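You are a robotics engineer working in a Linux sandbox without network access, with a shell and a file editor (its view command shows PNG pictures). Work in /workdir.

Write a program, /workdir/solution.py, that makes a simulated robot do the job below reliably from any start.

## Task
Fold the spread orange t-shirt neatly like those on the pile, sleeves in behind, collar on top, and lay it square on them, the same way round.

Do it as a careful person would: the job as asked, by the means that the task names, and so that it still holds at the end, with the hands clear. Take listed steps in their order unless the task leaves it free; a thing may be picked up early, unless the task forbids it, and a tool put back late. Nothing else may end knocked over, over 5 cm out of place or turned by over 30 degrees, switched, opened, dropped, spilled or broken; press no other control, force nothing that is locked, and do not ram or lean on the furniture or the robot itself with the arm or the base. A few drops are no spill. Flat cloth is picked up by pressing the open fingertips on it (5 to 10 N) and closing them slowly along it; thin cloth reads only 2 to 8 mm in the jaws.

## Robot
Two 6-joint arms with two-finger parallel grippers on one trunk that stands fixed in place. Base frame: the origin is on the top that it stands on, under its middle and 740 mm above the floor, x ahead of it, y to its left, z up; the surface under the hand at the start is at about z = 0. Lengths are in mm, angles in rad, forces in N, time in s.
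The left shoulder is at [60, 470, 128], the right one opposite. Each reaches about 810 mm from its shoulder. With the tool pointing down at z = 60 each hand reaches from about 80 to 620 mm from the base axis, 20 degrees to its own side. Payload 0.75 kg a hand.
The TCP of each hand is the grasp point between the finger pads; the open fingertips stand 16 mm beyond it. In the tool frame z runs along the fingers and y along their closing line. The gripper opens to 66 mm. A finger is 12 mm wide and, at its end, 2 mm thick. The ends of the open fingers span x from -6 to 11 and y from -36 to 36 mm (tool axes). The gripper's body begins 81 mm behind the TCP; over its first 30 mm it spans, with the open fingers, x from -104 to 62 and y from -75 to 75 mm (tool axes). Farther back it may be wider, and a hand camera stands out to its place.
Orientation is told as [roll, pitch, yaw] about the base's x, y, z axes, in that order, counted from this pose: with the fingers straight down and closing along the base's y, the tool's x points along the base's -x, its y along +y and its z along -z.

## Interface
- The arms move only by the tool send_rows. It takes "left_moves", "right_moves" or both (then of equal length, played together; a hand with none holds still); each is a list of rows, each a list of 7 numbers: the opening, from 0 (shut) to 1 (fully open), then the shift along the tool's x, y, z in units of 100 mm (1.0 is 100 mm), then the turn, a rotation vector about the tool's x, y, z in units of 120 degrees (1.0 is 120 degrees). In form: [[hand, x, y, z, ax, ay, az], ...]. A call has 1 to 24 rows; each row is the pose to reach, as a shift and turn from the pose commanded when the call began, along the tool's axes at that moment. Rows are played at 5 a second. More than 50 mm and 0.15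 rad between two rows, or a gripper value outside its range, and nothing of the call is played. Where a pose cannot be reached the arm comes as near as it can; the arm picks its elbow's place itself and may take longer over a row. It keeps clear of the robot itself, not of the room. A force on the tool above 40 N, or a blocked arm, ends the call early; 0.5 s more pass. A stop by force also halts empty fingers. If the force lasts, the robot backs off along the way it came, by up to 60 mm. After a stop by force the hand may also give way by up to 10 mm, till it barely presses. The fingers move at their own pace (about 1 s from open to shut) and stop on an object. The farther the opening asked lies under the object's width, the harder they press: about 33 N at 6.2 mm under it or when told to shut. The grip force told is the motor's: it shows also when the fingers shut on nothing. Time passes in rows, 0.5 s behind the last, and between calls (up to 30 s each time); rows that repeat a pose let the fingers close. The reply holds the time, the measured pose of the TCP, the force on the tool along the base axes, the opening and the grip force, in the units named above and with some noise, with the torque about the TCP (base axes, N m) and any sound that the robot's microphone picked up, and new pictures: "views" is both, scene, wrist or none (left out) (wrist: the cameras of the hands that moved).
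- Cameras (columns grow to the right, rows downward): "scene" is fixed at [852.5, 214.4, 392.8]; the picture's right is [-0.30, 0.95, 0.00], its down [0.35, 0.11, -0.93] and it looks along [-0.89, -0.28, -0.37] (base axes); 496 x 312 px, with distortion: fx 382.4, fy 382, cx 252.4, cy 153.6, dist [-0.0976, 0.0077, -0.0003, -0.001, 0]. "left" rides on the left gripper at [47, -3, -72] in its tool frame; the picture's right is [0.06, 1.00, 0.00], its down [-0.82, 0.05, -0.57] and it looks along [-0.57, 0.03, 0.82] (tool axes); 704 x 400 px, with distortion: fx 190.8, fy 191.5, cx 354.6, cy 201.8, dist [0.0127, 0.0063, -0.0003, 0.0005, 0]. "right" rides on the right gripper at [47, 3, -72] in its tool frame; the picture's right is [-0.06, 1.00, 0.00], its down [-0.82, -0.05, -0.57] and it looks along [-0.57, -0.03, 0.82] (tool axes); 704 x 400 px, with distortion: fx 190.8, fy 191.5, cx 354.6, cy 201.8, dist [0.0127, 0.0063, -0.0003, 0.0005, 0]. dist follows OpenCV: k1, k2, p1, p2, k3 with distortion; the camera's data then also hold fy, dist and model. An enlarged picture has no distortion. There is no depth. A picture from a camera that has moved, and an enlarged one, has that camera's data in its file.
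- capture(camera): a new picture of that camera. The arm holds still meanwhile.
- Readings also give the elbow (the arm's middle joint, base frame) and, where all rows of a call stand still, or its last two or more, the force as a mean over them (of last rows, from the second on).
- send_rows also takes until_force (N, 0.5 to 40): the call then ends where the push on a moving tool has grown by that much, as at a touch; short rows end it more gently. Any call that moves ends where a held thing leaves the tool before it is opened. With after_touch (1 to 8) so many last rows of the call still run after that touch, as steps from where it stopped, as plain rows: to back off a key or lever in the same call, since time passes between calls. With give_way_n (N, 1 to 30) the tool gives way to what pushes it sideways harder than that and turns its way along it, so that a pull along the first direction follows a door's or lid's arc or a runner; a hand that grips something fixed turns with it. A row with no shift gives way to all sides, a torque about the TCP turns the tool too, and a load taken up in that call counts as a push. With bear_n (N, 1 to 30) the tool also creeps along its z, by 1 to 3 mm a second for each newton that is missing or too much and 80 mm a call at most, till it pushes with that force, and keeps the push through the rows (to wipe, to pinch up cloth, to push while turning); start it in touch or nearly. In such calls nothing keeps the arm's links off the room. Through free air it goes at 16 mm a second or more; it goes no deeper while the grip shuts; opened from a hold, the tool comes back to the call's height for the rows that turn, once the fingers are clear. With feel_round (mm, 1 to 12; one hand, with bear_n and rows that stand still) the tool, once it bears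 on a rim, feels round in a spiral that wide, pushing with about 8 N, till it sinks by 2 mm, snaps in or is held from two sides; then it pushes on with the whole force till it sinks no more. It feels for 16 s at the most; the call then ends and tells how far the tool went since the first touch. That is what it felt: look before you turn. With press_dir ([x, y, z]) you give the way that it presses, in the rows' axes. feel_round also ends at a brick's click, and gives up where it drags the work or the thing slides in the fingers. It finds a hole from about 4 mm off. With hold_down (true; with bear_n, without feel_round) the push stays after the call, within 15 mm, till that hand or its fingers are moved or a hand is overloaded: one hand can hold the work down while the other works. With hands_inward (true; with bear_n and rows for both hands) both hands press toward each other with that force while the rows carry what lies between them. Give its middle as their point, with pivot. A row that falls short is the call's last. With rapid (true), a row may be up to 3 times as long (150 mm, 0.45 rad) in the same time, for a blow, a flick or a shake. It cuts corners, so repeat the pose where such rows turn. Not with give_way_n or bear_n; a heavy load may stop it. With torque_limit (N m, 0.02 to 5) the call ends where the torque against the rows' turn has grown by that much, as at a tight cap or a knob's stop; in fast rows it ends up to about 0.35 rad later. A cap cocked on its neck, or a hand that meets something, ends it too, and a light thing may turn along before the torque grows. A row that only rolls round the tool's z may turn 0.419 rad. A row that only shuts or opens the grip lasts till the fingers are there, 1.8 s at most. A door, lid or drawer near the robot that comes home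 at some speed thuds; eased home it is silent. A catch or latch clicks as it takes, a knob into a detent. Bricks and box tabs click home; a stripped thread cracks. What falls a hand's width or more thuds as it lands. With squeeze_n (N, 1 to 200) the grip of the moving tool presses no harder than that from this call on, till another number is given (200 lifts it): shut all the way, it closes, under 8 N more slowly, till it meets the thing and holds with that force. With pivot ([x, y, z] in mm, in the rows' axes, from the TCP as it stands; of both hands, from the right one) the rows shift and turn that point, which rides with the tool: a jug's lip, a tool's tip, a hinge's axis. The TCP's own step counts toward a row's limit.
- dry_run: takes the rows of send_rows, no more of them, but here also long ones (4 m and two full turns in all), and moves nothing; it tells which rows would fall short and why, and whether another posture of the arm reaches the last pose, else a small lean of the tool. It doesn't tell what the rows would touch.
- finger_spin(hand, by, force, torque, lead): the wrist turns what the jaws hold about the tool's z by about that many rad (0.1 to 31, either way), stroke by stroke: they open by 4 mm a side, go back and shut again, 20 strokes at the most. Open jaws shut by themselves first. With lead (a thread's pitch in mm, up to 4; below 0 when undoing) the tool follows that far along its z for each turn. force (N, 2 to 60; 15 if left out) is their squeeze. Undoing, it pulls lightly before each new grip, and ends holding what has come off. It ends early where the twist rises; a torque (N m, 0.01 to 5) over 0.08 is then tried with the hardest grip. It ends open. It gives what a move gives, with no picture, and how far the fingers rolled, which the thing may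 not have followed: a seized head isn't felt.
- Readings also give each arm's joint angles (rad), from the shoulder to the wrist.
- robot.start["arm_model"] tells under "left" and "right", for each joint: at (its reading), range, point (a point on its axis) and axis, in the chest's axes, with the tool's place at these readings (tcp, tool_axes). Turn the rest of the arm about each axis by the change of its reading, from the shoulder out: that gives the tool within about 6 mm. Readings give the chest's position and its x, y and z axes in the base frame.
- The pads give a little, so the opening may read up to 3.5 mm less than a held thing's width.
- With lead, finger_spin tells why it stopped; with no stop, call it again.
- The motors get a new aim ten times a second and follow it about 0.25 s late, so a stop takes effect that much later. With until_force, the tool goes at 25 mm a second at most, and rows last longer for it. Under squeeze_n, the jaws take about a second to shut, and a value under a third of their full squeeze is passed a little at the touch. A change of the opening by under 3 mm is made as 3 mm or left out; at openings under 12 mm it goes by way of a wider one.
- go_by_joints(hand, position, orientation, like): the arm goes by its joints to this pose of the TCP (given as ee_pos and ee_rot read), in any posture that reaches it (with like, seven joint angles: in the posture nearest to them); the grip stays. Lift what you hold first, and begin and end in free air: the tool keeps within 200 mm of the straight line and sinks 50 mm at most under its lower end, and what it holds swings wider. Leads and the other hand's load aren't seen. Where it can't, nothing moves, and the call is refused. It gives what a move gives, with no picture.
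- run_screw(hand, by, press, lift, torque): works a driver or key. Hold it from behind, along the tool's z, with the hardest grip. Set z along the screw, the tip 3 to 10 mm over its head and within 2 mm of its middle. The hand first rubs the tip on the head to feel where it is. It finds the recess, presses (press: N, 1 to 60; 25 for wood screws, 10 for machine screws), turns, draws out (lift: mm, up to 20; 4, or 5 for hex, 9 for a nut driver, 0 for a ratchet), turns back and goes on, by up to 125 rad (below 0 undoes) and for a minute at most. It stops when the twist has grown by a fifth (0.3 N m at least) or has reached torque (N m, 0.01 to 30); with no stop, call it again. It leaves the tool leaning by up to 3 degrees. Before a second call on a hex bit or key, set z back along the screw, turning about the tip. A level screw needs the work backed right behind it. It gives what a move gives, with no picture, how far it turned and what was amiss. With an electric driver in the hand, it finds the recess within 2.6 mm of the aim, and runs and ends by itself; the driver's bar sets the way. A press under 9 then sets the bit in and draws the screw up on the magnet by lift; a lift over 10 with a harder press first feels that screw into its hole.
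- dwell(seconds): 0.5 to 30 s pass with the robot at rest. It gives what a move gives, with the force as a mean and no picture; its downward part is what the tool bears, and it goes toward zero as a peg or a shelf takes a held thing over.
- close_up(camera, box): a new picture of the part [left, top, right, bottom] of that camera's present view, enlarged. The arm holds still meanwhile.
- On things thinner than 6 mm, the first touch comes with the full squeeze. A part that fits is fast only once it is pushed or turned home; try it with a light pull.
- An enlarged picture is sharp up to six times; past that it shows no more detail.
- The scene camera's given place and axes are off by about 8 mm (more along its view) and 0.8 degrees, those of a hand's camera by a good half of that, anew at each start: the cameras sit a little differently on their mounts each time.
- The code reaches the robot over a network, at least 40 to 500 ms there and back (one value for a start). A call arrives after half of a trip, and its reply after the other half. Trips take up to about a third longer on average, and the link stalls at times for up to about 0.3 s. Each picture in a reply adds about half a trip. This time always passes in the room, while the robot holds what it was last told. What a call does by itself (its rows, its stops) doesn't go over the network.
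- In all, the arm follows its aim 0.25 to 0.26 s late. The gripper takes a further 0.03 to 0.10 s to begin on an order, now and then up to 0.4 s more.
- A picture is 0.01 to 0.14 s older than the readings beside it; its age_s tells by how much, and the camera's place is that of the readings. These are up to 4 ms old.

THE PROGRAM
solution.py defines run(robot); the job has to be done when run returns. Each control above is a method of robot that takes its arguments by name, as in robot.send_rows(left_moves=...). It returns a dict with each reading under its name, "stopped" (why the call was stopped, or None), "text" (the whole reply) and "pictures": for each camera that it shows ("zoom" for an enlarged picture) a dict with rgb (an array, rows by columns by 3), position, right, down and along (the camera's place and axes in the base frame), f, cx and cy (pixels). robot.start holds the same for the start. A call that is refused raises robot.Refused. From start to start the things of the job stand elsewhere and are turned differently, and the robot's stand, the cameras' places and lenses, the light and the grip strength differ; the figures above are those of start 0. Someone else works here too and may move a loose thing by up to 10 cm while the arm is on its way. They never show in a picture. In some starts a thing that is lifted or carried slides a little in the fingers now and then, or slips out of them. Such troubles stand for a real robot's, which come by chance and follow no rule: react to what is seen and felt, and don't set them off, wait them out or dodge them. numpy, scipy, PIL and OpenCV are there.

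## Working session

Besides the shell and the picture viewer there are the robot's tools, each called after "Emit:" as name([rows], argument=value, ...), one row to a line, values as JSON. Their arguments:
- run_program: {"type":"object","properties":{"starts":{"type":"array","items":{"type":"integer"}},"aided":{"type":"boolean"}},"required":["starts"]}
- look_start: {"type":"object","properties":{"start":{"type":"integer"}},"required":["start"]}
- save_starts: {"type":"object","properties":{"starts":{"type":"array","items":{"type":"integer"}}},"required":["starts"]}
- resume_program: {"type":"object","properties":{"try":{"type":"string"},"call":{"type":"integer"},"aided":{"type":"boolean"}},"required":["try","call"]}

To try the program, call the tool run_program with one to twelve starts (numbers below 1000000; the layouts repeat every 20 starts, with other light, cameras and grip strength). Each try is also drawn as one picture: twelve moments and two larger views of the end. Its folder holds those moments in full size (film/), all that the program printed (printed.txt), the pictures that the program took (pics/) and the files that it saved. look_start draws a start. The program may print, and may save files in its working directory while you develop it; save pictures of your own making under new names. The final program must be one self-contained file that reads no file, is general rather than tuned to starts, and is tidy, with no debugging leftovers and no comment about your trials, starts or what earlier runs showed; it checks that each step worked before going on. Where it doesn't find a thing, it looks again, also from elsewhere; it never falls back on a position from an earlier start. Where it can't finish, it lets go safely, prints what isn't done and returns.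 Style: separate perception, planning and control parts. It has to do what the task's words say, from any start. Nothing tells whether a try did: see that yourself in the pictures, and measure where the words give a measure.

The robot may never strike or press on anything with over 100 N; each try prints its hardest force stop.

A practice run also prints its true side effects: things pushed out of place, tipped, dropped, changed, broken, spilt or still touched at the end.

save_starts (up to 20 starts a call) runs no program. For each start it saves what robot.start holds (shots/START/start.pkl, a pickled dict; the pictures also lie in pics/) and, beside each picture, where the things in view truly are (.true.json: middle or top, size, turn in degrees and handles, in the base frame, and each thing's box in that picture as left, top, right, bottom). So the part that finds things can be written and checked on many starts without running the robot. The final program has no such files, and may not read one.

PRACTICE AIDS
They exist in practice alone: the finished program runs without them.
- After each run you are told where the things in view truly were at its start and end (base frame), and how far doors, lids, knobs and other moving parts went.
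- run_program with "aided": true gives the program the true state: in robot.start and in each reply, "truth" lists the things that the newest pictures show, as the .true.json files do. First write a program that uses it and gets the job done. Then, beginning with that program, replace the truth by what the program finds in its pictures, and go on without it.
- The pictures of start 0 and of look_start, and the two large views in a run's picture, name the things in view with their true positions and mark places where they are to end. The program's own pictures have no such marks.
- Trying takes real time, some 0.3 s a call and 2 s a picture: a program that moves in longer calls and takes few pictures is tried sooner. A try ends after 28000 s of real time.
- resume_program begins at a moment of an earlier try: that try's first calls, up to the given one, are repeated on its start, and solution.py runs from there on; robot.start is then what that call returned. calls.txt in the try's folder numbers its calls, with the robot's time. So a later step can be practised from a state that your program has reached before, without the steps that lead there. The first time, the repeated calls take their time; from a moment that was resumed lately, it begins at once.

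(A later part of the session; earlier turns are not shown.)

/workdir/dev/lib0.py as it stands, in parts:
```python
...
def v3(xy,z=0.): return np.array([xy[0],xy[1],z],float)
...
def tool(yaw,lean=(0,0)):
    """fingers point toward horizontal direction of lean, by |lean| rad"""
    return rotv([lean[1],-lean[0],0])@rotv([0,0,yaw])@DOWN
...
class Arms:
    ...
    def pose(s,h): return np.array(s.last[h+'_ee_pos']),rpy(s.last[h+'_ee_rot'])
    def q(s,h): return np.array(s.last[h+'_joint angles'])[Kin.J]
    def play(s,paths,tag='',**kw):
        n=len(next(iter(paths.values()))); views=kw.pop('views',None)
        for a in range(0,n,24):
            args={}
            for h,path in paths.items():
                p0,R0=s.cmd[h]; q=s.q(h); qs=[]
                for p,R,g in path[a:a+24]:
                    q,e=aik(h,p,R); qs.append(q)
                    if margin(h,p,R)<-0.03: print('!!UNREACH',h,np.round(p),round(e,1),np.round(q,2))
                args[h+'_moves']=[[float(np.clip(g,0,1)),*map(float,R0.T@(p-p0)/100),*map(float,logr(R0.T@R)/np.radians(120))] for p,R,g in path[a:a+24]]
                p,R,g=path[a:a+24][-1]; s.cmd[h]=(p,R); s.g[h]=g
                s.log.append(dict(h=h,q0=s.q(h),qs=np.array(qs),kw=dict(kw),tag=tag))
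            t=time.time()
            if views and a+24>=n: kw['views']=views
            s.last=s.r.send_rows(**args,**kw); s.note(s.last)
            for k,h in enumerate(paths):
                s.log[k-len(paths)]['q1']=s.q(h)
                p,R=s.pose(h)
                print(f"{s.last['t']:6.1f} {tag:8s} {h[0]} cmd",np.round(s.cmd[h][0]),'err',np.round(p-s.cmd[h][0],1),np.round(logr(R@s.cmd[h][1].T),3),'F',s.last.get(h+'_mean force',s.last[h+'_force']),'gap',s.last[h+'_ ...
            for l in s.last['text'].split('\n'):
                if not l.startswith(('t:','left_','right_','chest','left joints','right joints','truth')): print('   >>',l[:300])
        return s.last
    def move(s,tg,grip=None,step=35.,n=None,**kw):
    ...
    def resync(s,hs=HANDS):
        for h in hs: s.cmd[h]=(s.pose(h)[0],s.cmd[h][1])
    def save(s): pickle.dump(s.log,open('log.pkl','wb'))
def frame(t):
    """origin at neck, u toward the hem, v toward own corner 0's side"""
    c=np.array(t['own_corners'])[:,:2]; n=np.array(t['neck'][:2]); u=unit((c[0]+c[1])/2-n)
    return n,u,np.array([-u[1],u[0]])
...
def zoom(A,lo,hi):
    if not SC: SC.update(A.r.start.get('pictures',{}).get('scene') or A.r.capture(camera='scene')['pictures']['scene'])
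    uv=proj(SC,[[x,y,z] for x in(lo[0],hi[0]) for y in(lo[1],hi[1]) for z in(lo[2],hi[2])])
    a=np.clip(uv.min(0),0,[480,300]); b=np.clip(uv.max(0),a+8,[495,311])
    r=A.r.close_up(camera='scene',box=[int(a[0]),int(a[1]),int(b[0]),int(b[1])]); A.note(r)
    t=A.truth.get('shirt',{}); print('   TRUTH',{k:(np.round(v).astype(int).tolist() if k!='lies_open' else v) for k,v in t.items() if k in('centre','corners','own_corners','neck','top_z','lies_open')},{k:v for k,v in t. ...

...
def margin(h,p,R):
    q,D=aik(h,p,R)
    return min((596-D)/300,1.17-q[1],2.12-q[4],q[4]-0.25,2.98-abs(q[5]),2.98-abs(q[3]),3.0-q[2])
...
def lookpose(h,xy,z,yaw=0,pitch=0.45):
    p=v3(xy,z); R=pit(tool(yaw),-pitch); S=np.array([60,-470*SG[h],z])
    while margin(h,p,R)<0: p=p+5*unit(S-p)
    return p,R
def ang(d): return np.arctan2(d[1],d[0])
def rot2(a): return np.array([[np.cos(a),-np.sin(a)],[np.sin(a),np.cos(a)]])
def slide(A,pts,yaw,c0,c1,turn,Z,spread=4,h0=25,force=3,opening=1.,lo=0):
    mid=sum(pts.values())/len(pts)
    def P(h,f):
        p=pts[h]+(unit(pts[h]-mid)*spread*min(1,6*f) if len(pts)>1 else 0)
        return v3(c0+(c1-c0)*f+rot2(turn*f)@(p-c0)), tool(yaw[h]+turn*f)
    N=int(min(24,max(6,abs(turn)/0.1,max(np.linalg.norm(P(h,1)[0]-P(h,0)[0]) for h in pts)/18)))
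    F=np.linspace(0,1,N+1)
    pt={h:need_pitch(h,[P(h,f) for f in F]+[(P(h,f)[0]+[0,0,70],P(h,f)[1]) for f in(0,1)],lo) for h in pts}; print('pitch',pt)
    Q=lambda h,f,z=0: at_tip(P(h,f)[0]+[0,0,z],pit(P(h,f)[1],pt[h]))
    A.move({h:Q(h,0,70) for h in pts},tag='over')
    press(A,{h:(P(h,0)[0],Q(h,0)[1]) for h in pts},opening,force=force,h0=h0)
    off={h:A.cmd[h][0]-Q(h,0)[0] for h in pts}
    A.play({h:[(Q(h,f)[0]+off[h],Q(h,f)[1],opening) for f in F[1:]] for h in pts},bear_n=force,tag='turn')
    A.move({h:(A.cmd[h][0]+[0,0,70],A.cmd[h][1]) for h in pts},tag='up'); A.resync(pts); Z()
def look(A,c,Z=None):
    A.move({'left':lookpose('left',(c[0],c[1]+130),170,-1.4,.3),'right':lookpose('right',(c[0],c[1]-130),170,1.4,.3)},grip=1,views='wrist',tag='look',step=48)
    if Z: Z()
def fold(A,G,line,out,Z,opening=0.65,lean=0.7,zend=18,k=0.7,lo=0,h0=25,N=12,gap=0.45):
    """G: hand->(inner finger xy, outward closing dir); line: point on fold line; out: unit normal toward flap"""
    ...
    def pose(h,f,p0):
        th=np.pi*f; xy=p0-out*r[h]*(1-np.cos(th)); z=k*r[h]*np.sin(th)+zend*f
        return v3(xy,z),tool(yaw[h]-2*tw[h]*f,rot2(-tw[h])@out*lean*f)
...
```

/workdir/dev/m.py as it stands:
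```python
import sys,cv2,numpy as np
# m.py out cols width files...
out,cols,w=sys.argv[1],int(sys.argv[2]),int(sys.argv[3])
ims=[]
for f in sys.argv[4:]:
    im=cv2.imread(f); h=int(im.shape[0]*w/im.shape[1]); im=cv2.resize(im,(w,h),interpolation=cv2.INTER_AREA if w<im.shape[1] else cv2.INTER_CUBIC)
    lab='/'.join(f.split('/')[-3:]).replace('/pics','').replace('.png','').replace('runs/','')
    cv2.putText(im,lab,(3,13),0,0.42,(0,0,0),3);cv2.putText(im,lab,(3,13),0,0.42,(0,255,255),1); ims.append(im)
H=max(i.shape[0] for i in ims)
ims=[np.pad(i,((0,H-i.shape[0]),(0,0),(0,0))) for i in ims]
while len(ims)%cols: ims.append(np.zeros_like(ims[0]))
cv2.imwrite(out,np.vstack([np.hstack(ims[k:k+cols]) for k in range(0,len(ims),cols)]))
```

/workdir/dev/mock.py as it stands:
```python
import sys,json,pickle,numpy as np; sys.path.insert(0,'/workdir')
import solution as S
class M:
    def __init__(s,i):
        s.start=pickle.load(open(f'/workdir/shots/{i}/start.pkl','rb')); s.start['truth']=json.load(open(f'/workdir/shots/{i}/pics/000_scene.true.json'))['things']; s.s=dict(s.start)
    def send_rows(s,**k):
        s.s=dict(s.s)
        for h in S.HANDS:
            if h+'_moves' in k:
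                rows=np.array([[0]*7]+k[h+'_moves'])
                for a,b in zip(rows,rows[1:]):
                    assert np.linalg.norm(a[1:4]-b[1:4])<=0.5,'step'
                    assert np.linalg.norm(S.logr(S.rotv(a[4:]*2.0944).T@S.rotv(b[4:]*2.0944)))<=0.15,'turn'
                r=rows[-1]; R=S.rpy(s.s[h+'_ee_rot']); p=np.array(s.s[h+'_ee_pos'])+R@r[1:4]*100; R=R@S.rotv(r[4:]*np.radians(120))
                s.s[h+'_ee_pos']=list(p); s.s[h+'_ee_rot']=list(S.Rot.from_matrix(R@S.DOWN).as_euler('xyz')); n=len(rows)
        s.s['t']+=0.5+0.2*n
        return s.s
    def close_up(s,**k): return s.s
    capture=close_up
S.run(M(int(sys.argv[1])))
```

```bash
cd /workdir && python3 - <<'E'
s=open('dev/mock.py').read()
s=s.replace("        s.s['t']+=","""        if s.s['t']>9: s.s['truth']=[dict(name='orange t-shirt',centre=[320,55,2],neck=[320,275,2],own_corners=[[486,-159,2],[154,-159,2],[67,187,2],[573,187,2]])]
        s.s['t']+=""")
open('dev/mock.py','w').write(s)
E
for i in 4 14; do python3 dev/mock.py $i | grep -e '!!' -e pitch | cut -c1-100 | head -8; done
```

```text
pitch {'left': np.float64(0.0), 'right': np.float64(0.25)}
pitch {'left': np.float64(0.0), 'right': np.float64(0.0)}
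pitch {'left': np.float64(0.0), 'right': np.float64(0.0)}
pitch {'left': np.float64(0.0), 'right': np.float64(0.30000000000000004)}
pitch {'left': np.float64(0.15000000000000002), 'right': np.float64(0.0)}
pitch {'left': np.float64(0.0), 'right': np.float64(0.0)}
```

Emit:
run_program(starts=[4,14], aided=true)

```text
start 4: the program ran to its end; ended at 54 s after 34 calls; force stops 0; side effects: none; picture: runs/006_start4/film.png
truly, at the start (base frame, mm): orange t-shirt middle [351.0, 167.0, 2.0], its own corners (two of the hem, then the upper outer ends) [[605.0, 296.0, 2.0], [554.0, -33.0, 2.0], [198.0, -65.0, 3.0], [277.0, 434.0, 3.0]], the middle of its top edge [151.0, 198.0, 2.0], 100% lying open; folded orange t-shirt middle [437.0, -297.0, 31.0], turned 91.0 degrees; folded orange t-shirt middle [439.0, -300.0, 10.0], turned 89.0 degrees
truly, at the end (base frame, mm): orange t-shirt middle [316.0, 68.0, 7.0], its own corners (two of the hem, then the upper outer ends) [[345.0, -159.0, 19.0], [290.0, -156.0, 12.0], [322.0, 168.0, 10.0], [273.0, 179.0, 28.0]], the middle of its top edge [316.0, 269.0, 2.0], 50% lying open; folded orange t-shirt middle [437.0, -297.0, 31.0], turned 91.0 degrees; folded orange t-shirt middle [439.0, -300.0, 10.0], turned 89.0 degrees
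gap 42.6  real 2.1
  41.2 bear     l cmd [545. 179.  23.] err [ 2.3  0.8 -4.8] [-0.007 -0.007 -0.001] F [0.08, 0.22, 7.31] gap 43.0  real 12.2
  41.2 bear     r cmd [ 472. -126.   23.] err [-1.2 -0.9 -6.3] [ 0.009 -0.003  0.002] F [0.47, -0.11, 6.9] gap 42.8  real 12.2
  43.6 close    l cmd [523. 178.  23.] err [ 3.3  1.8 -4.8] [-0.008 -0.003 -0.002] F [5.4, -2.5, 6.1] gap 4.6  real 12.7
  43.6 close    r cmd [ 450. -127.   23.] err [ 1.5 -0.7 -6.1] [ 0.011 -0.003 -0.003] F [5.1, 3.0, 6.0] gap 3.1  real 12.7
   TRUTH {'centre': [350, 70, 5], 'corners': [[526, 209, 3], [234, 265, 7], [231, -162, 10], [458, -153, 1]], 'top_z': 27, 'own_corners': [[459, -149, 3], [291, -156, 11], [338, 171, 16], [528, 189, 1]], 'lies_open': 0.74, 'neck': [315, 270, 2]} {}
  46.1 fold     l cmd [402. 177. 108.] err [-6.4  0.3 -7.6] [0.012 0.013 0.   ] F [2.6, -1.9, 0.4] gap 3.1  real 13.9
  46.1 fold     r cmd [ 407. -129.   51.] err [ -7.1   1.2 -11.1] [-0.003  0.015 -0.003] F [1.6, 2.2, -1.1] gap 3.1  real 13.9
   TRUTH {'centre': [335, 69, 13], 'corners': [[436, 252, 8], [235, 266, 8], [229, -162, 10], [422, -157, 2]], 'top_z': 102, 'own_corners': [[412, -152, 29], [290, -156, 12], [338, 170, 16], [400, 188, 83]], 'lies_open': 0.58, 'neck': [316, 270, 2]} {}
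  48.5 fold     l cmd [277. 174.  30.] err [-0.6  0.7  4.7] [-0.009 -0.001  0.007] F [0.3, -0.3, 1.4] gap 3.1  real 10.5
  48.5 fold     r cmd [ 364. -130.   30.] err [-3.7  0.5  2.5] [ 0.012 -0.003 -0.003] F [0.0, 1.1, 0.7] gap 3.1  real 10.5
  49.9 open     l cmd [277. 174.  30.] err [-0.1  1.2  4.2] [-0.009 -0.012 -0.002] F [0.13, -0.62, 1.02] gap 30.1  real 5.9
  49.9 open     r cmd [ 364. -130.   30.] err [-3.6  0.3  2.4] [ 0.01  -0.005 -0.002] F [0.18, 0.14, 0.75] gap 30.1  real 5.9
  51.2 away     l cmd [245. 173.  88.] err [-0.2  4.9 -5.9] [ 0.021 -0.003 -0.002] F [0.3, -0.9, -2.2] gap 30.1  real 5.6
  51.2 away     r cmd [ 331. -130.   88.] err [-3.3 -1.1 -7.3] [-0.005  0.001 -0.   ] F [0.6, 1.7, -2.3] gap 30.1  real 5.6
  53.2 look     l cmd [320. 185. 170.] err [-2.7  6.1 -1.5] [ 0.004 -0.002 -0.004] F [-3.9, 8.3, -1.8] gap 66.0  real 3.0
  53.2 look     r cmd [320. -75. 170.] err [  6.4 -10.8   0.3] [-0.    -0.027 -0.043] F [0.1, -9.4, -0.2] gap 66.0  real 3.0
   TRUTH {'centre': [316, 68, 7], 'corners': [[394, 268, 10], [235, 266, 8], [229, -162, 10], [406, -158, 12]], 'top_z': 28, 'own_corners': [[345, -159, 19], [290, -156, 12], [322, 168, 10], [273, 179, 28]], 'lies_open': 0.5, 'neck': [316, 269, 2]} {}

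start 14: the program ran to its end; ended at 49 s after 34 calls; force stops 0; side effects: none; picture: runs/006_start14/film.png
truly, at the start (base frame, mm): orange t-shirt middle [367.0, 160.0, 2.0], its own corners (two of the hem, then the upper outer ends) [[615.0, 300.0, 2.0], [579.0, -31.0, 2.0], [225.0, -79.0, 3.0], [281.0, 423.0, 3.0]], the middle of its top edge [165.0, 182.0, 2.0], 100% lying open; folded orange t-shirt middle [437.0, -297.0, 31.0], turned 91.0 degrees; folded orange t-shirt middle [439.0, -300.0, 10.0], turned 89.0 degrees
truly, at the end (base frame, mm): orange t-shirt middle [319.0, 67.0, 8.0], its own corners (two of the hem, then the upper outer ends) [[362.0, -157.0, 21.0], [301.0, -160.0, 18.0], [363.0, 179.0, 15.0], [281.0, 166.0, 19.0]], the middle of its top edge [315.0, 268.0, 2.0], 51% lying open; folded orange t-shirt middle [437.0, -297.0, 31.0], turned 91.0 degrees; folded orange t-shirt middle [439.0, -300.0, 10.0], turned 89.0 degrees
] gap 42.9  real 1.5
  38.1 bear     l cmd [534. 162.  23.] err [ 0.7 -1.7 -4.7] [-0.01  -0.014 -0.001] F [1.5, -0.67, 7.67] gap 42.2  real 12.6
  38.1 bear     r cmd [ 479. -125.   23.] err [ 0.6  1.5 -5.3] [ 0.013 -0.013  0.005] F [-0.3, -0.63, 7.56] gap 43.3  real 12.6
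  40.0 close    l cmd [515. 171.  23.] err [ 0.8 -1.3 -5.6] [-0.005 -0.006 -0.003] F [5.8, -4.0, 5.9] gap 2.2  real 10.5
  40.0 close    r cmd [ 458. -125.   23.] err [ 2.   0.3 -5.3] [ 0.018 -0.004 -0.002] F [5.0, 3.7, 6.7] gap 3.3  real 10.5
   TRUTH {'centre': [352, 69, 5], 'corners': [[539, 204, 10], [233, 262, 5], [239, -165, 9], [465, -154, 1]], 'top_z': 25, 'own_corners': [[468, -149, 6], [301, -160, 18], [373, 176, 16], [540, 184, 23]], 'lies_open': 0.75, 'neck': [315, 268, 2]} {}
  42.0 fold     l cmd [402. 162. 100.] err [-4.3 -0.9 -9.1] [ 0.015  0.013 -0.007] F [2.1, -2.8, -0.1] gap 2.2  real 9.8
  42.0 fold     r cmd [ 415. -127.   51.] err [-4.7 -0.9 -9.9] [-0.006  0.015 -0.001] F [2.8, 3.0, -0.1] gap 3.0  real 9.8
   TRUTH {'centre': [338, 67, 13], 'corners': [[440, 237, 5], [233, 262, 5], [239, -165, 9], [424, -153, 12]], 'top_z': 92, 'own_corners': [[423, -153, 31], [301, -160, 18], [372, 176, 16], [408, 162, 86]], 'lies_open': 0.59, 'neck': [315, 268, 2]} {}
  44.0 fold     l cmd [290. 155.  30.] err [-1.5 -0.8  2.5] [-0.01  -0.006  0.   ] F [0.7, -1.2, 0.1] gap 2.2  real 10.8
  44.0 fold     r cmd [ 372. -129.   30.] err [-2.8  0.3  1.3] [ 0.012 -0.002 -0.007] F [0.0, 0.9, 0.4] gap 3.0  real 10.8
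  45.3 open     l cmd [290. 155.  30.] err [-1.2 -0.8  2.3] [-0.009 -0.008 -0.002] F [0.16, -0.93, 1.04] gap 29.2  real 6.2
  45.3 open     r cmd [ 372. -129.   30.] err [-2.6 -1.   0.4] [ 0.011 -0.007 -0.005] F [0.49, 0.76, 0.41] gap 30.0  real 6.2
  46.5 away     l cmd [262. 139.  88.] err [ -2.8   4.5 -10. ] [ 0.02  -0.002 -0.001] F [0.2, 0.5, -2.3] gap 29.2  real 4.6
  46.5 away     r cmd [ 339. -130.   88.] err [-3.1 -0.2 -6.6] [ 0.002 -0.003 -0.002] F [1.8, 1.7, -0.9] gap 30.0  real 4.6
  48.3 look     l cmd [320. 185. 170.] err [-1.8  9.8 -5.5] [ 0.019 -0.     0.006] F [-3.3, 8.1, -6.6] gap 65.9  real 5.4
  48.3 look     r cmd [320. -75. 170.] err [ 3.8 -8.3  3.7] [ 0.015 -0.025 -0.024] F [-0.6, -8.1, 3.7] gap 65.5  real 5.4
   TRUTH {'centre': [319, 67, 8], 'corners': [[370, 283, 2], [233, 262, 5], [239, -165, 9], [417, -154, 13]], 'top_z': 46, 'own_corners': [[362, -157, 21], [301, -160, 18], [363, 179, 15], [281, 166, 19]], 'lies_open': 0.51, 'neck': [315, 268, 2]} {}
```

```bash
cd /workdir; for s in 4 14; do P=runs/006_start$s/pics;  ls $P | grep png | tr '\n' ' ' | sed 's/.png//g'; echo; done; python3 dev/m.py dev/v.png 3 520 $(for s in 4 14; do ls runs/006_start$s/pics/*zoom.png | tail -6; done)
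```

```text
000_left 000_right 000_scene 009_zoom 010_left 010_right 015_left 015_right 018_zoom 020_zoom 025_left 025_right 026_zoom 031_left 031_right 034_zoom 036_zoom 041_left 041_right 042_zoom 
000_left 000_right 000_scene 008_zoom 009_left 009_right 014_left 014_right 017_zoom 019_zoom 024_left 024_right 026_zoom 030_left 030_right 033_zoom 035_zoom 040_left 040_right 041_zoom 
```

View /workdir/dev/v.png

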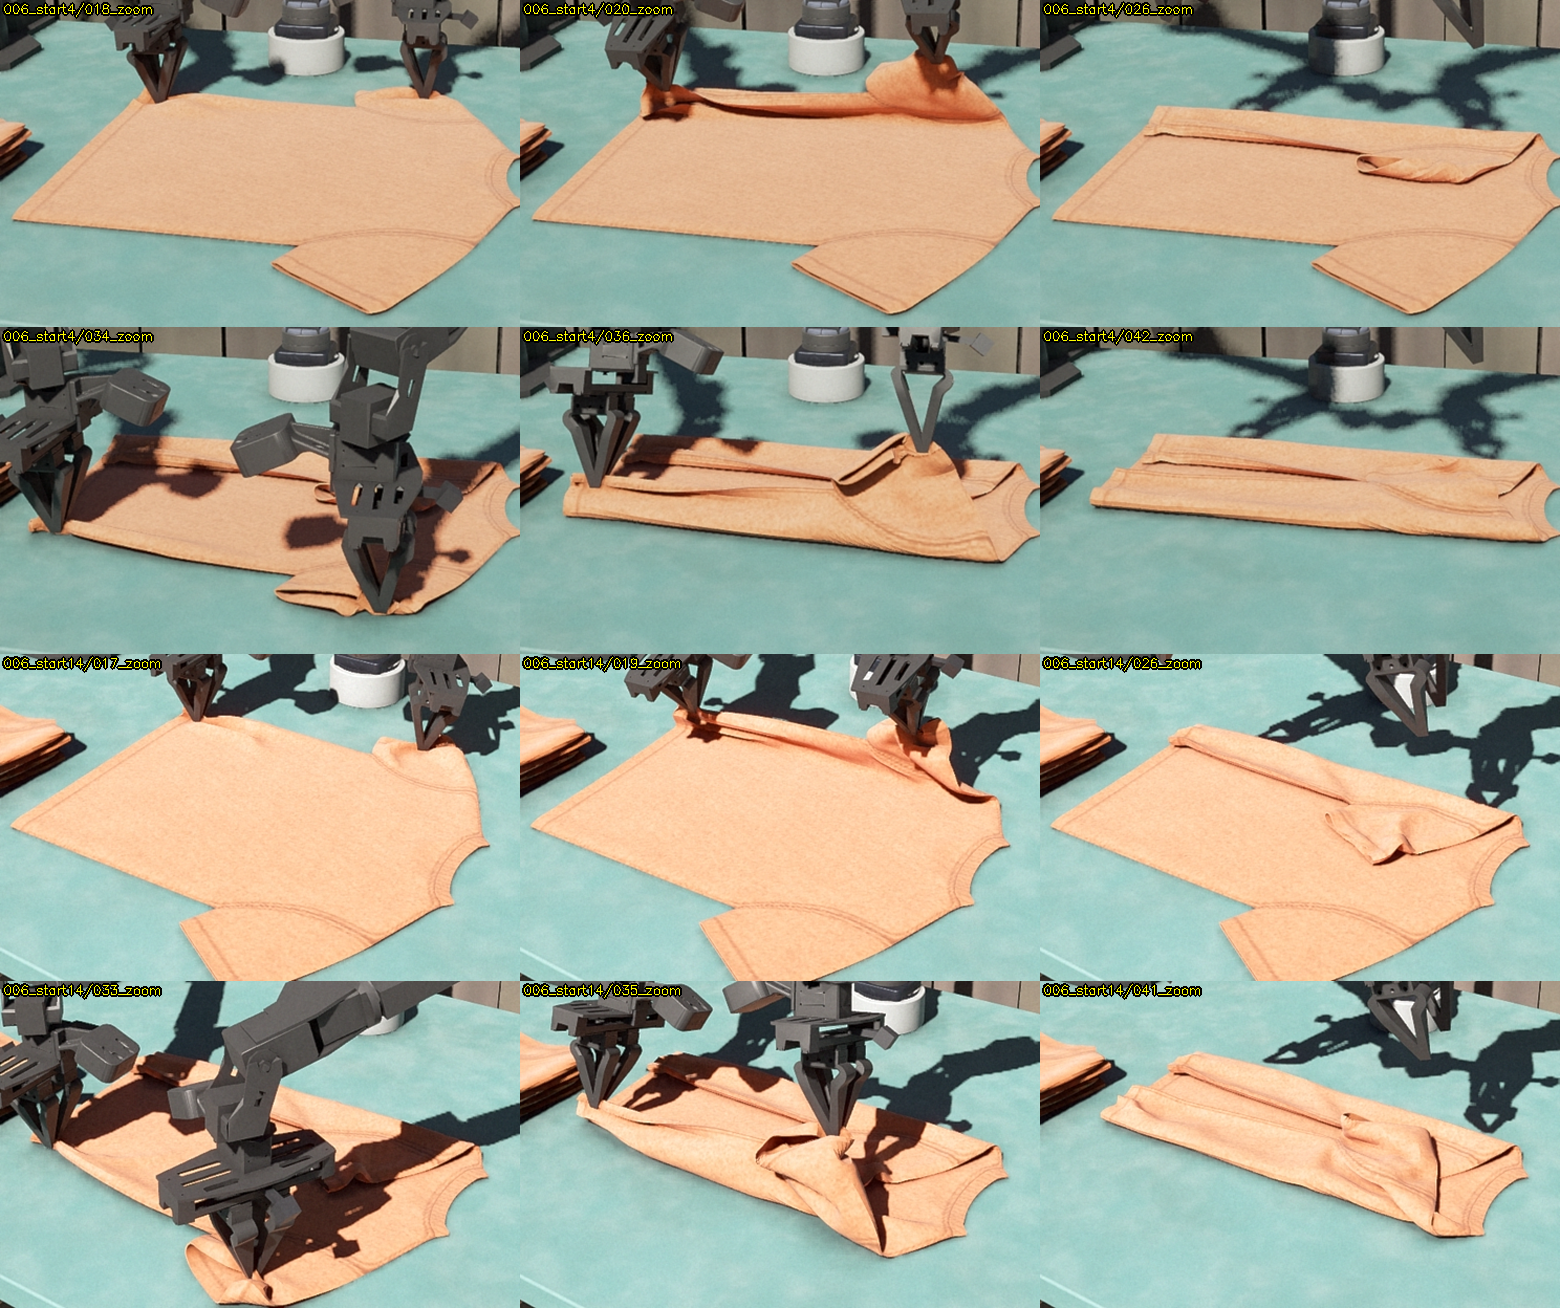

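```bash
cd /workdir; P=runs/006_start4/pics; python3 dev/m.py dev/v.png 2 704 $P/025_left.png $P/025_right.png $P/031_left.png $P/031_right.png $P/041_left.png $P/041_right.png; grep TRUTH runs/006_start4/printed.txt | cut -c1-260; tail -4 runs/006_start4/calls.txt
```

```text
   TRUTH {'centre': [320, 72, 2], 'corners': [[569, 191, 2], [67, 177, 2], [161, -164, 2], [492, -148, 2]], 'top_z': 7, 'own_corners': [[492, -148, 2], [161, -164, 2], [67, 177, 2], [569, 191, 2]], 'lies_open': 1.0, 'neck': [316, 272, 2]} {}
   TRUTH {'centre': [315, 70, 3], 'corners': [[563, 191, 3], [100, 195, 4], [183, -153, 9], [484, -156, 2]], 'top_z': 21, 'own_corners': [[484, -156, 2], [183, -153, 9], [99, 176, 1], [563, 191, 3]], 'lies_open': 1.0, 'neck': [308, 271, 2]} {}
   TRUTH {'centre': [327, 71, 10], 'corners': [[563, 191, 3], [189, 248, 8], [228, -160, 27], [484, -156, 2]], 'top_z': 98, 'own_corners': [[484, -156, 2], [230, -153, 40], [215, 178, 83], [563, 191, 3]], 'lies_open': 0.86, 'neck': [308, 271, 2]} {}
   TRUTH {'centre': [347, 71, 4], 'corners': [[563, 191, 3], [228, 265, 8], [226, -162, 10], [484, -156, 2]], 'top_z': 27, 'own_corners': [[484, -156, 2], [287, -156, 11], [333, 173, 16], [563, 191, 3]], 'lies_open': 0.78, 'neck': [308, 271, 2]} {}
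   TRUTH {'centre': [350, 70, 5], 'corners': [[526, 209, 3], [234, 265, 7], [231, -162, 10], [458, -153, 1]], 'top_z': 27, 'own_corners': [[459, -149, 3], [291, -156, 11], [338, 171, 16], [528, 189, 1]], 'lies_open': 0.74, 'neck': [315, 270, 2]} {}
   TRUTH {'centre': [335, 69, 13], 'corners': [[436, 252, 8], [235, 266, 8], [229, -162, 10], [422, -157, 2]], 'top_z': 102, 'own_corners': [[412, -152, 29], [290, -156, 12], [338, 170, 16], [400, 188, 83]], 'lies_open': 0.58, 'neck': [316, 270, 2]} {}
   TRUTH {'centre': [316, 68, 7], 'corners': [[394, 268, 10], [235, 266, 8], [229, -162, 10], [406, -158, 12]], 'top_z': 28, 'own_corners': [[345, -159, 19], [290, -156, 12], [322, 168, 10], [273, 179, 28]], 'lies_open': 0.5, 'neck': [316, 269, 2]} {}
31 49.9 s send_rows
32 51.2 s send_rows
33 53.2 s send_rows
34 53.8 s close_up
```

View /workdir/dev/v.png

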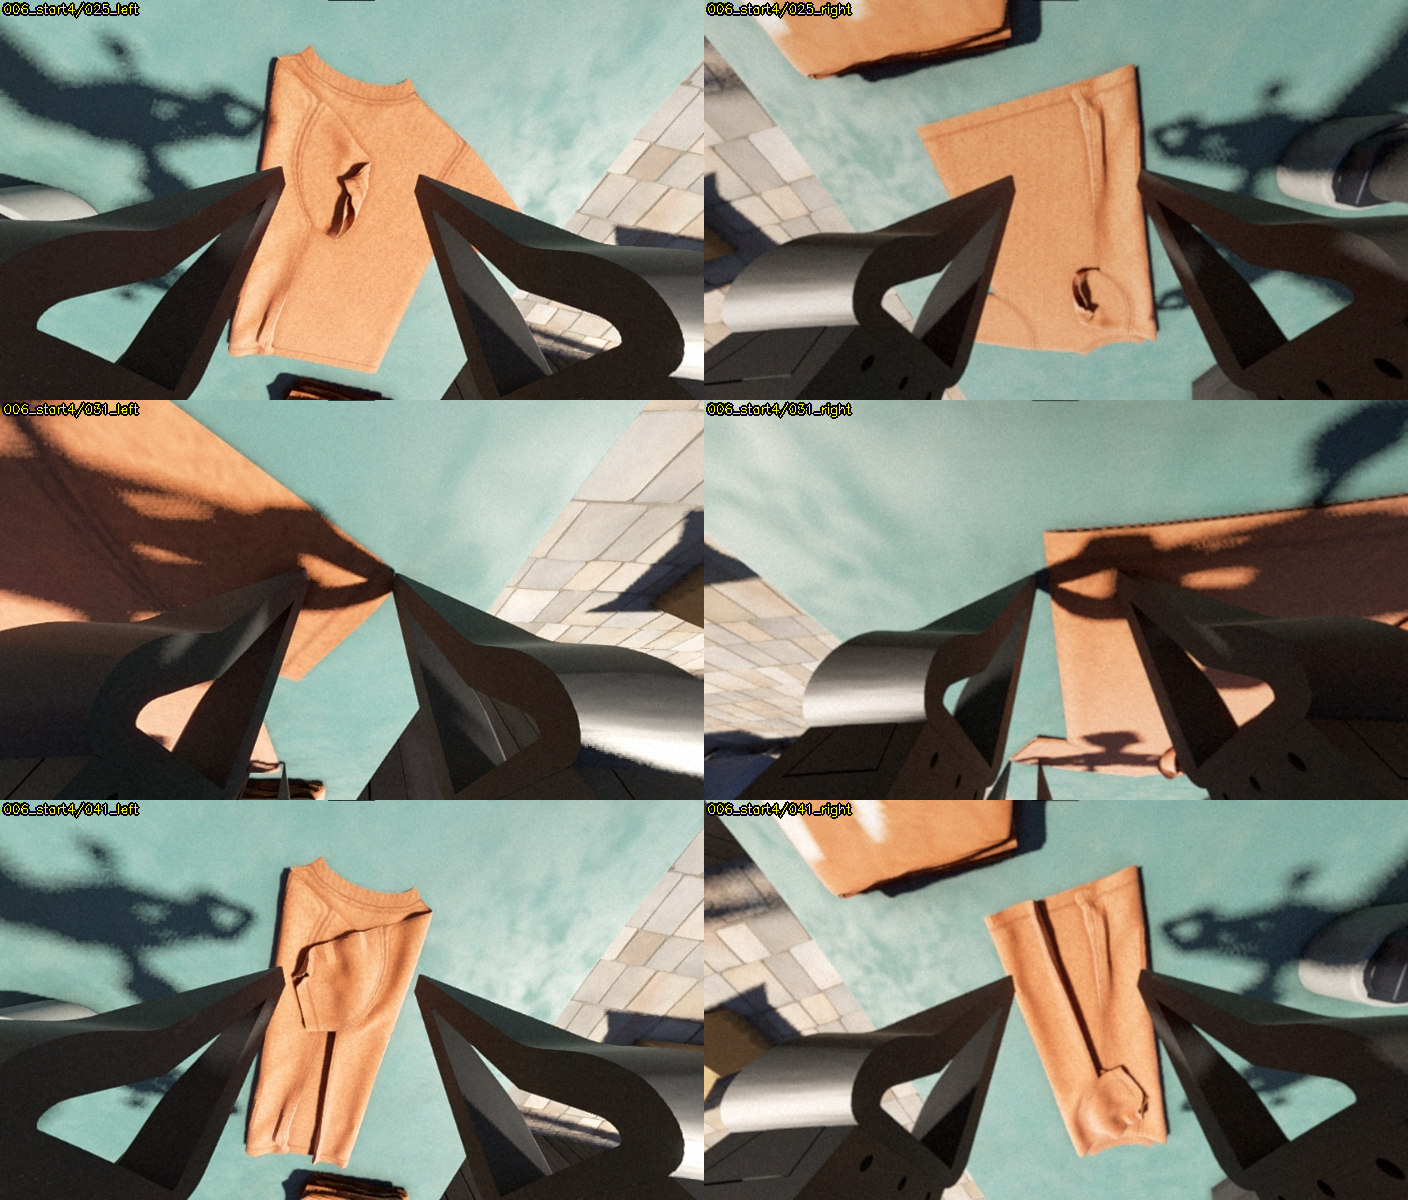

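```bash
cd /workdir && python3 - <<'E'
s=open('dev/lib0.py').read()
s=s.replace("c[1]+130),170","c[1]+165),170").replace("c[1]-130),170","c[1]-165),170")
s=s.replace("if margin(h,p,R)<-0.03: print('!!UNREACH',h,np.round(p),round(e,1),np.round(q,2))","if margin(h,p,R)<-0.03 and not bad: bad=1; print('!!UNREACH',tag,h,np.round(p),round(e,1),np.round(q,2))").replace("q=s.q(h); qs=[]","q=s.q(h); qs=[]; bad=0")
s=s.replace("    def save(s): pickle.dump(s.log,open('log.pkl','wb'))","    def save(s): pickle.dump(s.log,open('log.pkl','wb')); print(' '*3000)")
open('dev/lib0.py','w').write(s)
E
cat > dev/e6.py <<'E'
def run(robot):
    A=Arms(robot)
    Z=lambda: zoom(A,(150,-160,0),(560,160,100))
    Z()
    n,u,v=frame(A.truth['shirt']); a0=ang(u)
    slide(A,{'left':n+110*u+50*v,'right':n+340*u-50*v},{'left':a0,'right':a0+np.pi/2},n+220*u,np.array([380,-20.]),-a0,Z,h0=40,opening=0.8,lo=0.3)
    n,u,v=frame(A.truth['shirt']); c=np.array(A.truth['shirt']['own_corners'])[:,:2]; hem=(c[0]+c[1])/2
    fold(A,{'left':(hem-33*u+60*v,u),'right':(hem-33*u-60*v,u)},(hem+n)/2,u,Z,zend=30,lo=0.55,h0=35,N=16,k=0.65)
    look(A,(270,0),Z)
    A.save()
E
cat dev/lib0.py dev/e6.py > solution.py; sed -i "s/s.s=dict(s.start)$/s.s=dict(s.start); s.s['t']=float(sys.argv[2]); s.send_rows(left_moves=[[1]+[0]*6])/" dev/mock.py; python3 dev/mock.py 4 10 | grep -e '!!' -e pitch | cut -c1-100 | head -8
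```

```text
pitch {'left': np.float64(0.3), 'right': np.float64(0.3)}
!! no pitch left
!! no pitch right
pitch {'left': 0.5, 'right': 0.5}
!!UNREACH over left [335. -88.  85.] 605.8 [ 1.24  1.12  0.24 -0.41  1.63  1.19]
!!UNREACH hover left [ 372. -147.   49.] 661.4 [ 1.23  1.23  0.2  -0.47  1.54  1.21]
!!UNREACH low left [ 372. -147.   40.] 660.1 [ 1.23  1.24  0.2  -0.47  1.53  1.21]
!!UNREACH bear left [ 372. -147.   31.] 659.0 [ 1.23  1.26  0.2  -0.47  1.52  1.22]
```

```bash
cd /workdir && python3 - <<'E'
s=open('dev/lib0.py').read()
s=s.replace("""tag='up'); A.resync(pts); Z()""","""tag='up'); A.resync(pts)
    t=A.truth['shirt']; T=lambda p: [*(c1+rot2(turn)@(np.array(p[:2])-c0)),p[2]]
    A.truth['shirt']=dict(t,neck=T(t['neck']),centre=T(t['centre']),own_corners=[T(p) for p in t['own_corners']],corners=[T(p) for p in t['corners']])
    Z()""")
open('dev/lib0.py','w').write(s)
s=open('dev/mock.py').read()
import re
s=re.sub(r"        if s.s\['t'\]>9.*\n","",s)
s=s.replace("; s.s['t']=float(sys.argv[2]); s.send_rows(left_moves=[[1]+[0]*6])","""; s.s.pop('truth')
        if len(sys.argv)>2:
            l=[l for l in open(sys.argv[2]) if 'TRUTH' in l][int(sys.argv[3])]; s.start['truth'][0]=dict(eval(l.split('TRUTH')[1].split('}')[0]+'}'),name='orange t-shirt')""")
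open('dev/mock.py','w').write(s)
E
cat dev/lib0.py dev/e6.py > solution.py; python3 dev/mock.py 4 runs/006_start4/printed.txt -1 | grep -e '!!' -e pitch | cut -c1-100 | head -8
```

```text
pitch {'left': np.float64(0.3), 'right': np.float64(0.3)}
pitch {'left': np.float64(0.9500000000000004), 'right': np.float64(0.6000000000000001)}
!!UNREACH fold left [218.  53.  97.] 280.2 [ 1.21  0.06  2.38 -3.12  0.35  2.46]
```

```bash
cd /workdir && sed -i 's/np.array(\[380,-20.\])/np.array([358,0.])/' dev/e6.py; cat dev/lib0.py dev/e6.py > solution.py; python3 dev/mock.py 4 runs/006_start4/printed.txt -1 | grep -e '!!' -e pitch | cut -c1-100 | head -8
```

```text
pitch {'left': np.float64(0.3), 'right': np.float64(0.3)}
pitch {'left': np.float64(0.55), 'right': np.float64(0.55)}
```

Emit:
resume_program(try="006_start4", call=32, aided=true)

```text
start 4: the program ran to its end; ended at 87 s after 22 calls; force stops 0; side effects: none; picture: runs/007_start4/film.png
truly, at the start (base frame, mm): orange t-shirt middle [351.0, 167.0, 2.0], its own corners (two of the hem, then the upper outer ends) [[605.0, 296.0, 2.0], [554.0, -33.0, 2.0], [198.0, -65.0, 3.0], [277.0, 434.0, 3.0]], the middle of its top edge [151.0, 198.0, 2.0], 100% lying open; folded orange t-shirt middle [437.0, -297.0, 31.0], turned 91.0 degrees; folded orange t-shirt middle [439.0, -300.0, 10.0], turned 89.0 degrees
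truly, at the end (base frame, mm): orange t-shirt middle [247.0, -1.0, 14.0], its own corners (two of the hem, then the upper outer ends) [[189.0, 33.0, 37.0], [140.0, -23.0, 10.0], [233.0, 7.0, 9.0], [214.0, -49.0, 18.0]], the middle of its top edge [131.0, 15.0, 2.0], 25% lying open; folded orange t-shirt middle [437.0, -297.0, 31.0], turned 91.0 degrees; folded orange t-shirt middle [439.0, -300.0, 10.0], turned 89.0 degrees
```

```bash
cd /workdir; R=runs/007_start4; grep -e TRUTH -e close -e '>>' -e '!!' -e fold $R/printed.txt | cut -c1-250; python3 dev/m.py dev/v.png 3 520 $(ls $R/pics/*.png | tail -8)
```

```text
   TRUTH {'centre': [316, 68, 7], 'corners': [[394, 268, 10], [235, 266, 8], [229, -162, 10], [406, -158, 12]], 'top_z': 28, 'own_corners': [[345, -159, 19], [290, -156, 12], [322, 168, 10], [273, 179, 28]], 'lies_open': 0.5, 'neck': [316, 269, 2]} {
   TRUTH {'centre': [330, -8, 7], 'corners': [[145, 95, 5], [125, -65, 7], [544, -120, 12], [564, 52, 13]], 'top_z': 26, 'own_corners': [[557, -9, 18], [550, -59, 15], [233, 6, 10], [215, -45, 26]], 'lies_open': 0.5, 'neck': [131, 15, 2]} {}
!! no pitch left
!!UNREACH over left [550.  35.  74.] 617.6 [ 0.6   1.18  0.2   0.44  1.53 -1.06]
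   >> left hand out of reach, approached as far as the arm can: row 13 (row 13: the arm is stretched; short by 10.0 mm and 0.052 rad)
!!UNREACH hover left [550.  35.  49.] 613.2 [ 0.6   1.22  0.2   0.44  1.49 -1.07]
!!UNREACH low left [544.  34.  41.] 607.1 [ 0.6   1.23  0.2   0.44  1.48 -1.07]
   >> left hand out of reach, approached as far as the arm can: row 2 (row 2: joint 2 at its end (1 is at the shoulder); short by 9.0 mm and 0.0 rad)
!!UNREACH bear left [550.  35.  31.] 610.6 [ 0.6   1.25  0.2   0.44  1.46 -1.08]
   >> left hand out of reach, approached as far as the arm can: row 5 (row 5: joint 2 at its end (1 is at the shoulder); short by 0.0 mm and 0.0 rad)
!!UNREACH close left [546.  35.  31.] 607.4 [ 0.6   1.25  0.2   0.44  1.46 -1.08]
  75.3 close    l cmd [529.  37.  31.] err [-0.  -9.6 -9.4] [-0.012  0.004  0.065] F [6.6, -4.1, 4.3] gap 1.1  real 21.2
  75.3 close    r cmd [513. -98.  31.] err [  7.7   7.9 -13.7] [ 0.016 -0.002 -0.012] F [3.4, 1.5, 5.5] gap 2.5  real 21.2
   TRUTH {'centre': [329, -9, 7], 'corners': [[145, 95, 5], [125, -65, 7], [535, -110, 11], [550, 48, 4]], 'top_z': 26, 'own_corners': [[546, -2, 17], [543, -72, 24], [233, 6, 10], [215, -45, 26]], 'lies_open': 0.48, 'neck': [131, 15, 2]} {}
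  78.1 fold     l cmd [345.  49. 145.] err [-10.4 -14.5  -0.3] [-0.001  0.018  0.049] F [2.1, -2.7, 0.3] gap 1.1  real 21.5
  78.1 fold     r cmd [337. -69. 145.] err [-5.5  3.2 -8.6] [-0.003  0.007  0.003] F [1.7, 2.9, -0.9] gap 2.4  real 21.5
   TRUTH {'centre': [297, -6, 26], 'corners': [[145, 95, 5], [125, -65, 7], [396, -100, 16], [404, 64, 13]], 'top_z': 148, 'own_corners': [[352, 13, 98], [344, -43, 148], [233, 6, 10], [215, -45, 26]], 'lies_open': 0.32, 'neck': [131, 15, 2]} {}
  80.8 fold     l cmd [163.  70.  41.] err [ -6.5 -25.8  11.2] [-0.027  0.006  0.051] F [1.2, -0.8, 1.4] gap 1.1  real 20.9
  80.8 fold     r cmd [155. -48.  40.] err [-2.2  2.   3.2] [ 0.023 -0.001 -0.002] F [0.8, 0.7, 0.2] gap 2.4  real 20.9
   TRUTH {'centre': [247, -1, 14], 'corners': [[145, 95, 4], [125, -65, 7], [334, -93, 4], [344, 72, 24]], 'top_z': 61, 'own_corners': [[189, 33, 37], [140, -23, 10], [233, 7, 9], [214, -49, 18]], 'lies_open': 0.25, 'neck': [131, 15, 2]} {}
```

View /workdir/dev/v.png

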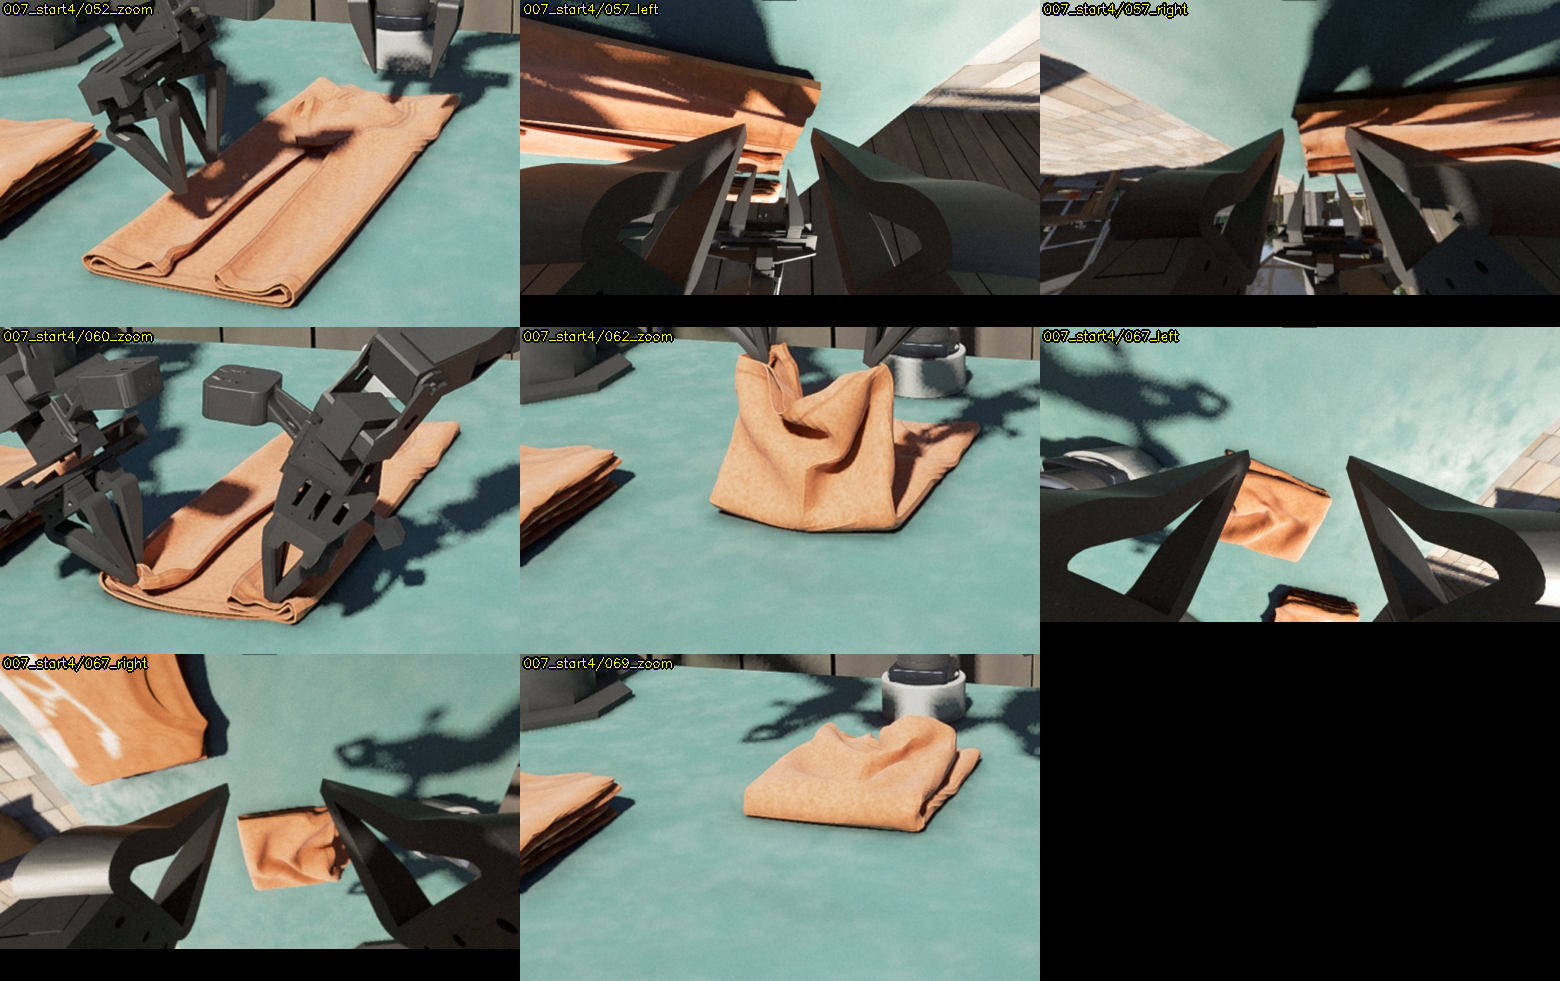

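```bash
cd /workdir && cat >> dev/lib0.py <<'E'
def low_tip(xyz,R,g):
    """pose with the lower fingertip's inner edge at xyz"""
    y=R[:,1]*-np.sign(R[2,1]); return (np.asarray(xyz,float)-TIP*R[:,2]-33*g*y,R)
def tipz(A,h):
    p,R=A.pose(h); y=R[:,1]*-np.sign(R[2,1]); return np.round(p+TIP*R[:,2]+A.last[h+'_finger_gap']/2*y,1)
def dn(A,h): return [float(x) for x in A.cmd[h][1].T@-UP]
E
cat > dev/e7.py <<'E'
def run(robot):
    A=Arms(robot); h='right'
    Z=lambda: zoom(A,(250,-220,0),(270,-80,70))
    A.move({'left':lookpose('left',(320,220),170,-1.4,.3)})
    for lean,x in((0.85,262),(0.45,262)):
        R=tool(0,(0,lean)); g=0.6; e=np.array([x,-160.]); d=np.array([0,1.])
        A.move({h:low_tip(v3(e-20*d,50),R,g)},grip=g,tag='over')
        A.move({h:low_tip(v3(e-20*d,20),R,g)},tag='hover'); A.resync([h])
        A.move({h:low_tip(v3(e-20*d,4),R,g)},n=2,tag='low')
        A.move({h:A.cmd[h]},n=6,bear_n=2,press_dir=dn(A,h),tag='bear'); print(tipz(A,h)); Z()
        A.move({h:(A.cmd[h][0]+v3(45*d),R)},n=7,bear_n=2,press_dir=dn(A,h),tag='in',views='wrist'); print(tipz(A,h)); Z()
        sh=low_tip(np.zeros(3),R,0)[0]-low_tip(np.zeros(3),R,g)[0]
        A.move({h:(A.cmd[h][0]+sh,R)},n=6,grip=0,tag='close',views='wrist'); print(tipz(A,h)); Z()
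        A.move({h:(A.cmd[h][0]+[0,5,60],R)},n=4,tag='lift',views='wrist'); Z()
        A.move({h:(A.cmd[h][0]+[0,-25,-35],R)},n=3,tag='down')
        A.move({h:A.cmd[h]},grip=0.4,tag='open')
        A.move({h:(A.cmd[h][0]+[0,-40,25],R)},n=2,tag='away'); A.resync([h]); Z()
    A.save()
E
cat dev/lib0.py dev/e7.py > solution.py; python3 dev/mock.py 4 runs/006_start4/printed.txt -1 | grep -e '!!' -e pitch | cut -c1-100 | head -8
```

```text
(no output)
```

Emit:
resume_program(try="006_start4", call=32, aided=true)

```text
start 4: the program ran to its end; ended at 90 s after 32 calls; force stops 2, the hardest at 40 N; side effects: none; picture: runs/008_start4/film.png
truly, at the start (base frame, mm): orange t-shirt middle [351.0, 167.0, 2.0], its own corners (two of the hem, then the upper outer ends) [[605.0, 296.0, 2.0], [554.0, -33.0, 2.0], [198.0, -65.0, 3.0], [277.0, 434.0, 3.0]], the middle of its top edge [151.0, 198.0, 2.0], 100% lying open; folded orange t-shirt middle [437.0, -297.0, 31.0], turned 91.0 degrees; folded orange t-shirt middle [439.0, -300.0, 10.0], turned 89.0 degrees
truly, at the end (base frame, mm): orange t-shirt middle [316.0, 68.0, 7.0], its own corners (two of the hem, then the upper outer ends) [[345.0, -159.0, 19.0], [291.0, -158.0, 12.0], [322.0, 168.0, 10.0], [273.0, 179.0, 28.0]], the middle of its top edge [316.0, 269.0, 2.0], 50% lying open; folded orange t-shirt middle [437.0, -297.0, 31.0], turned 91.0 degrees; folded orange t-shirt middle [439.0, -300.0, 10.0], turned 89.0 degrees
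```

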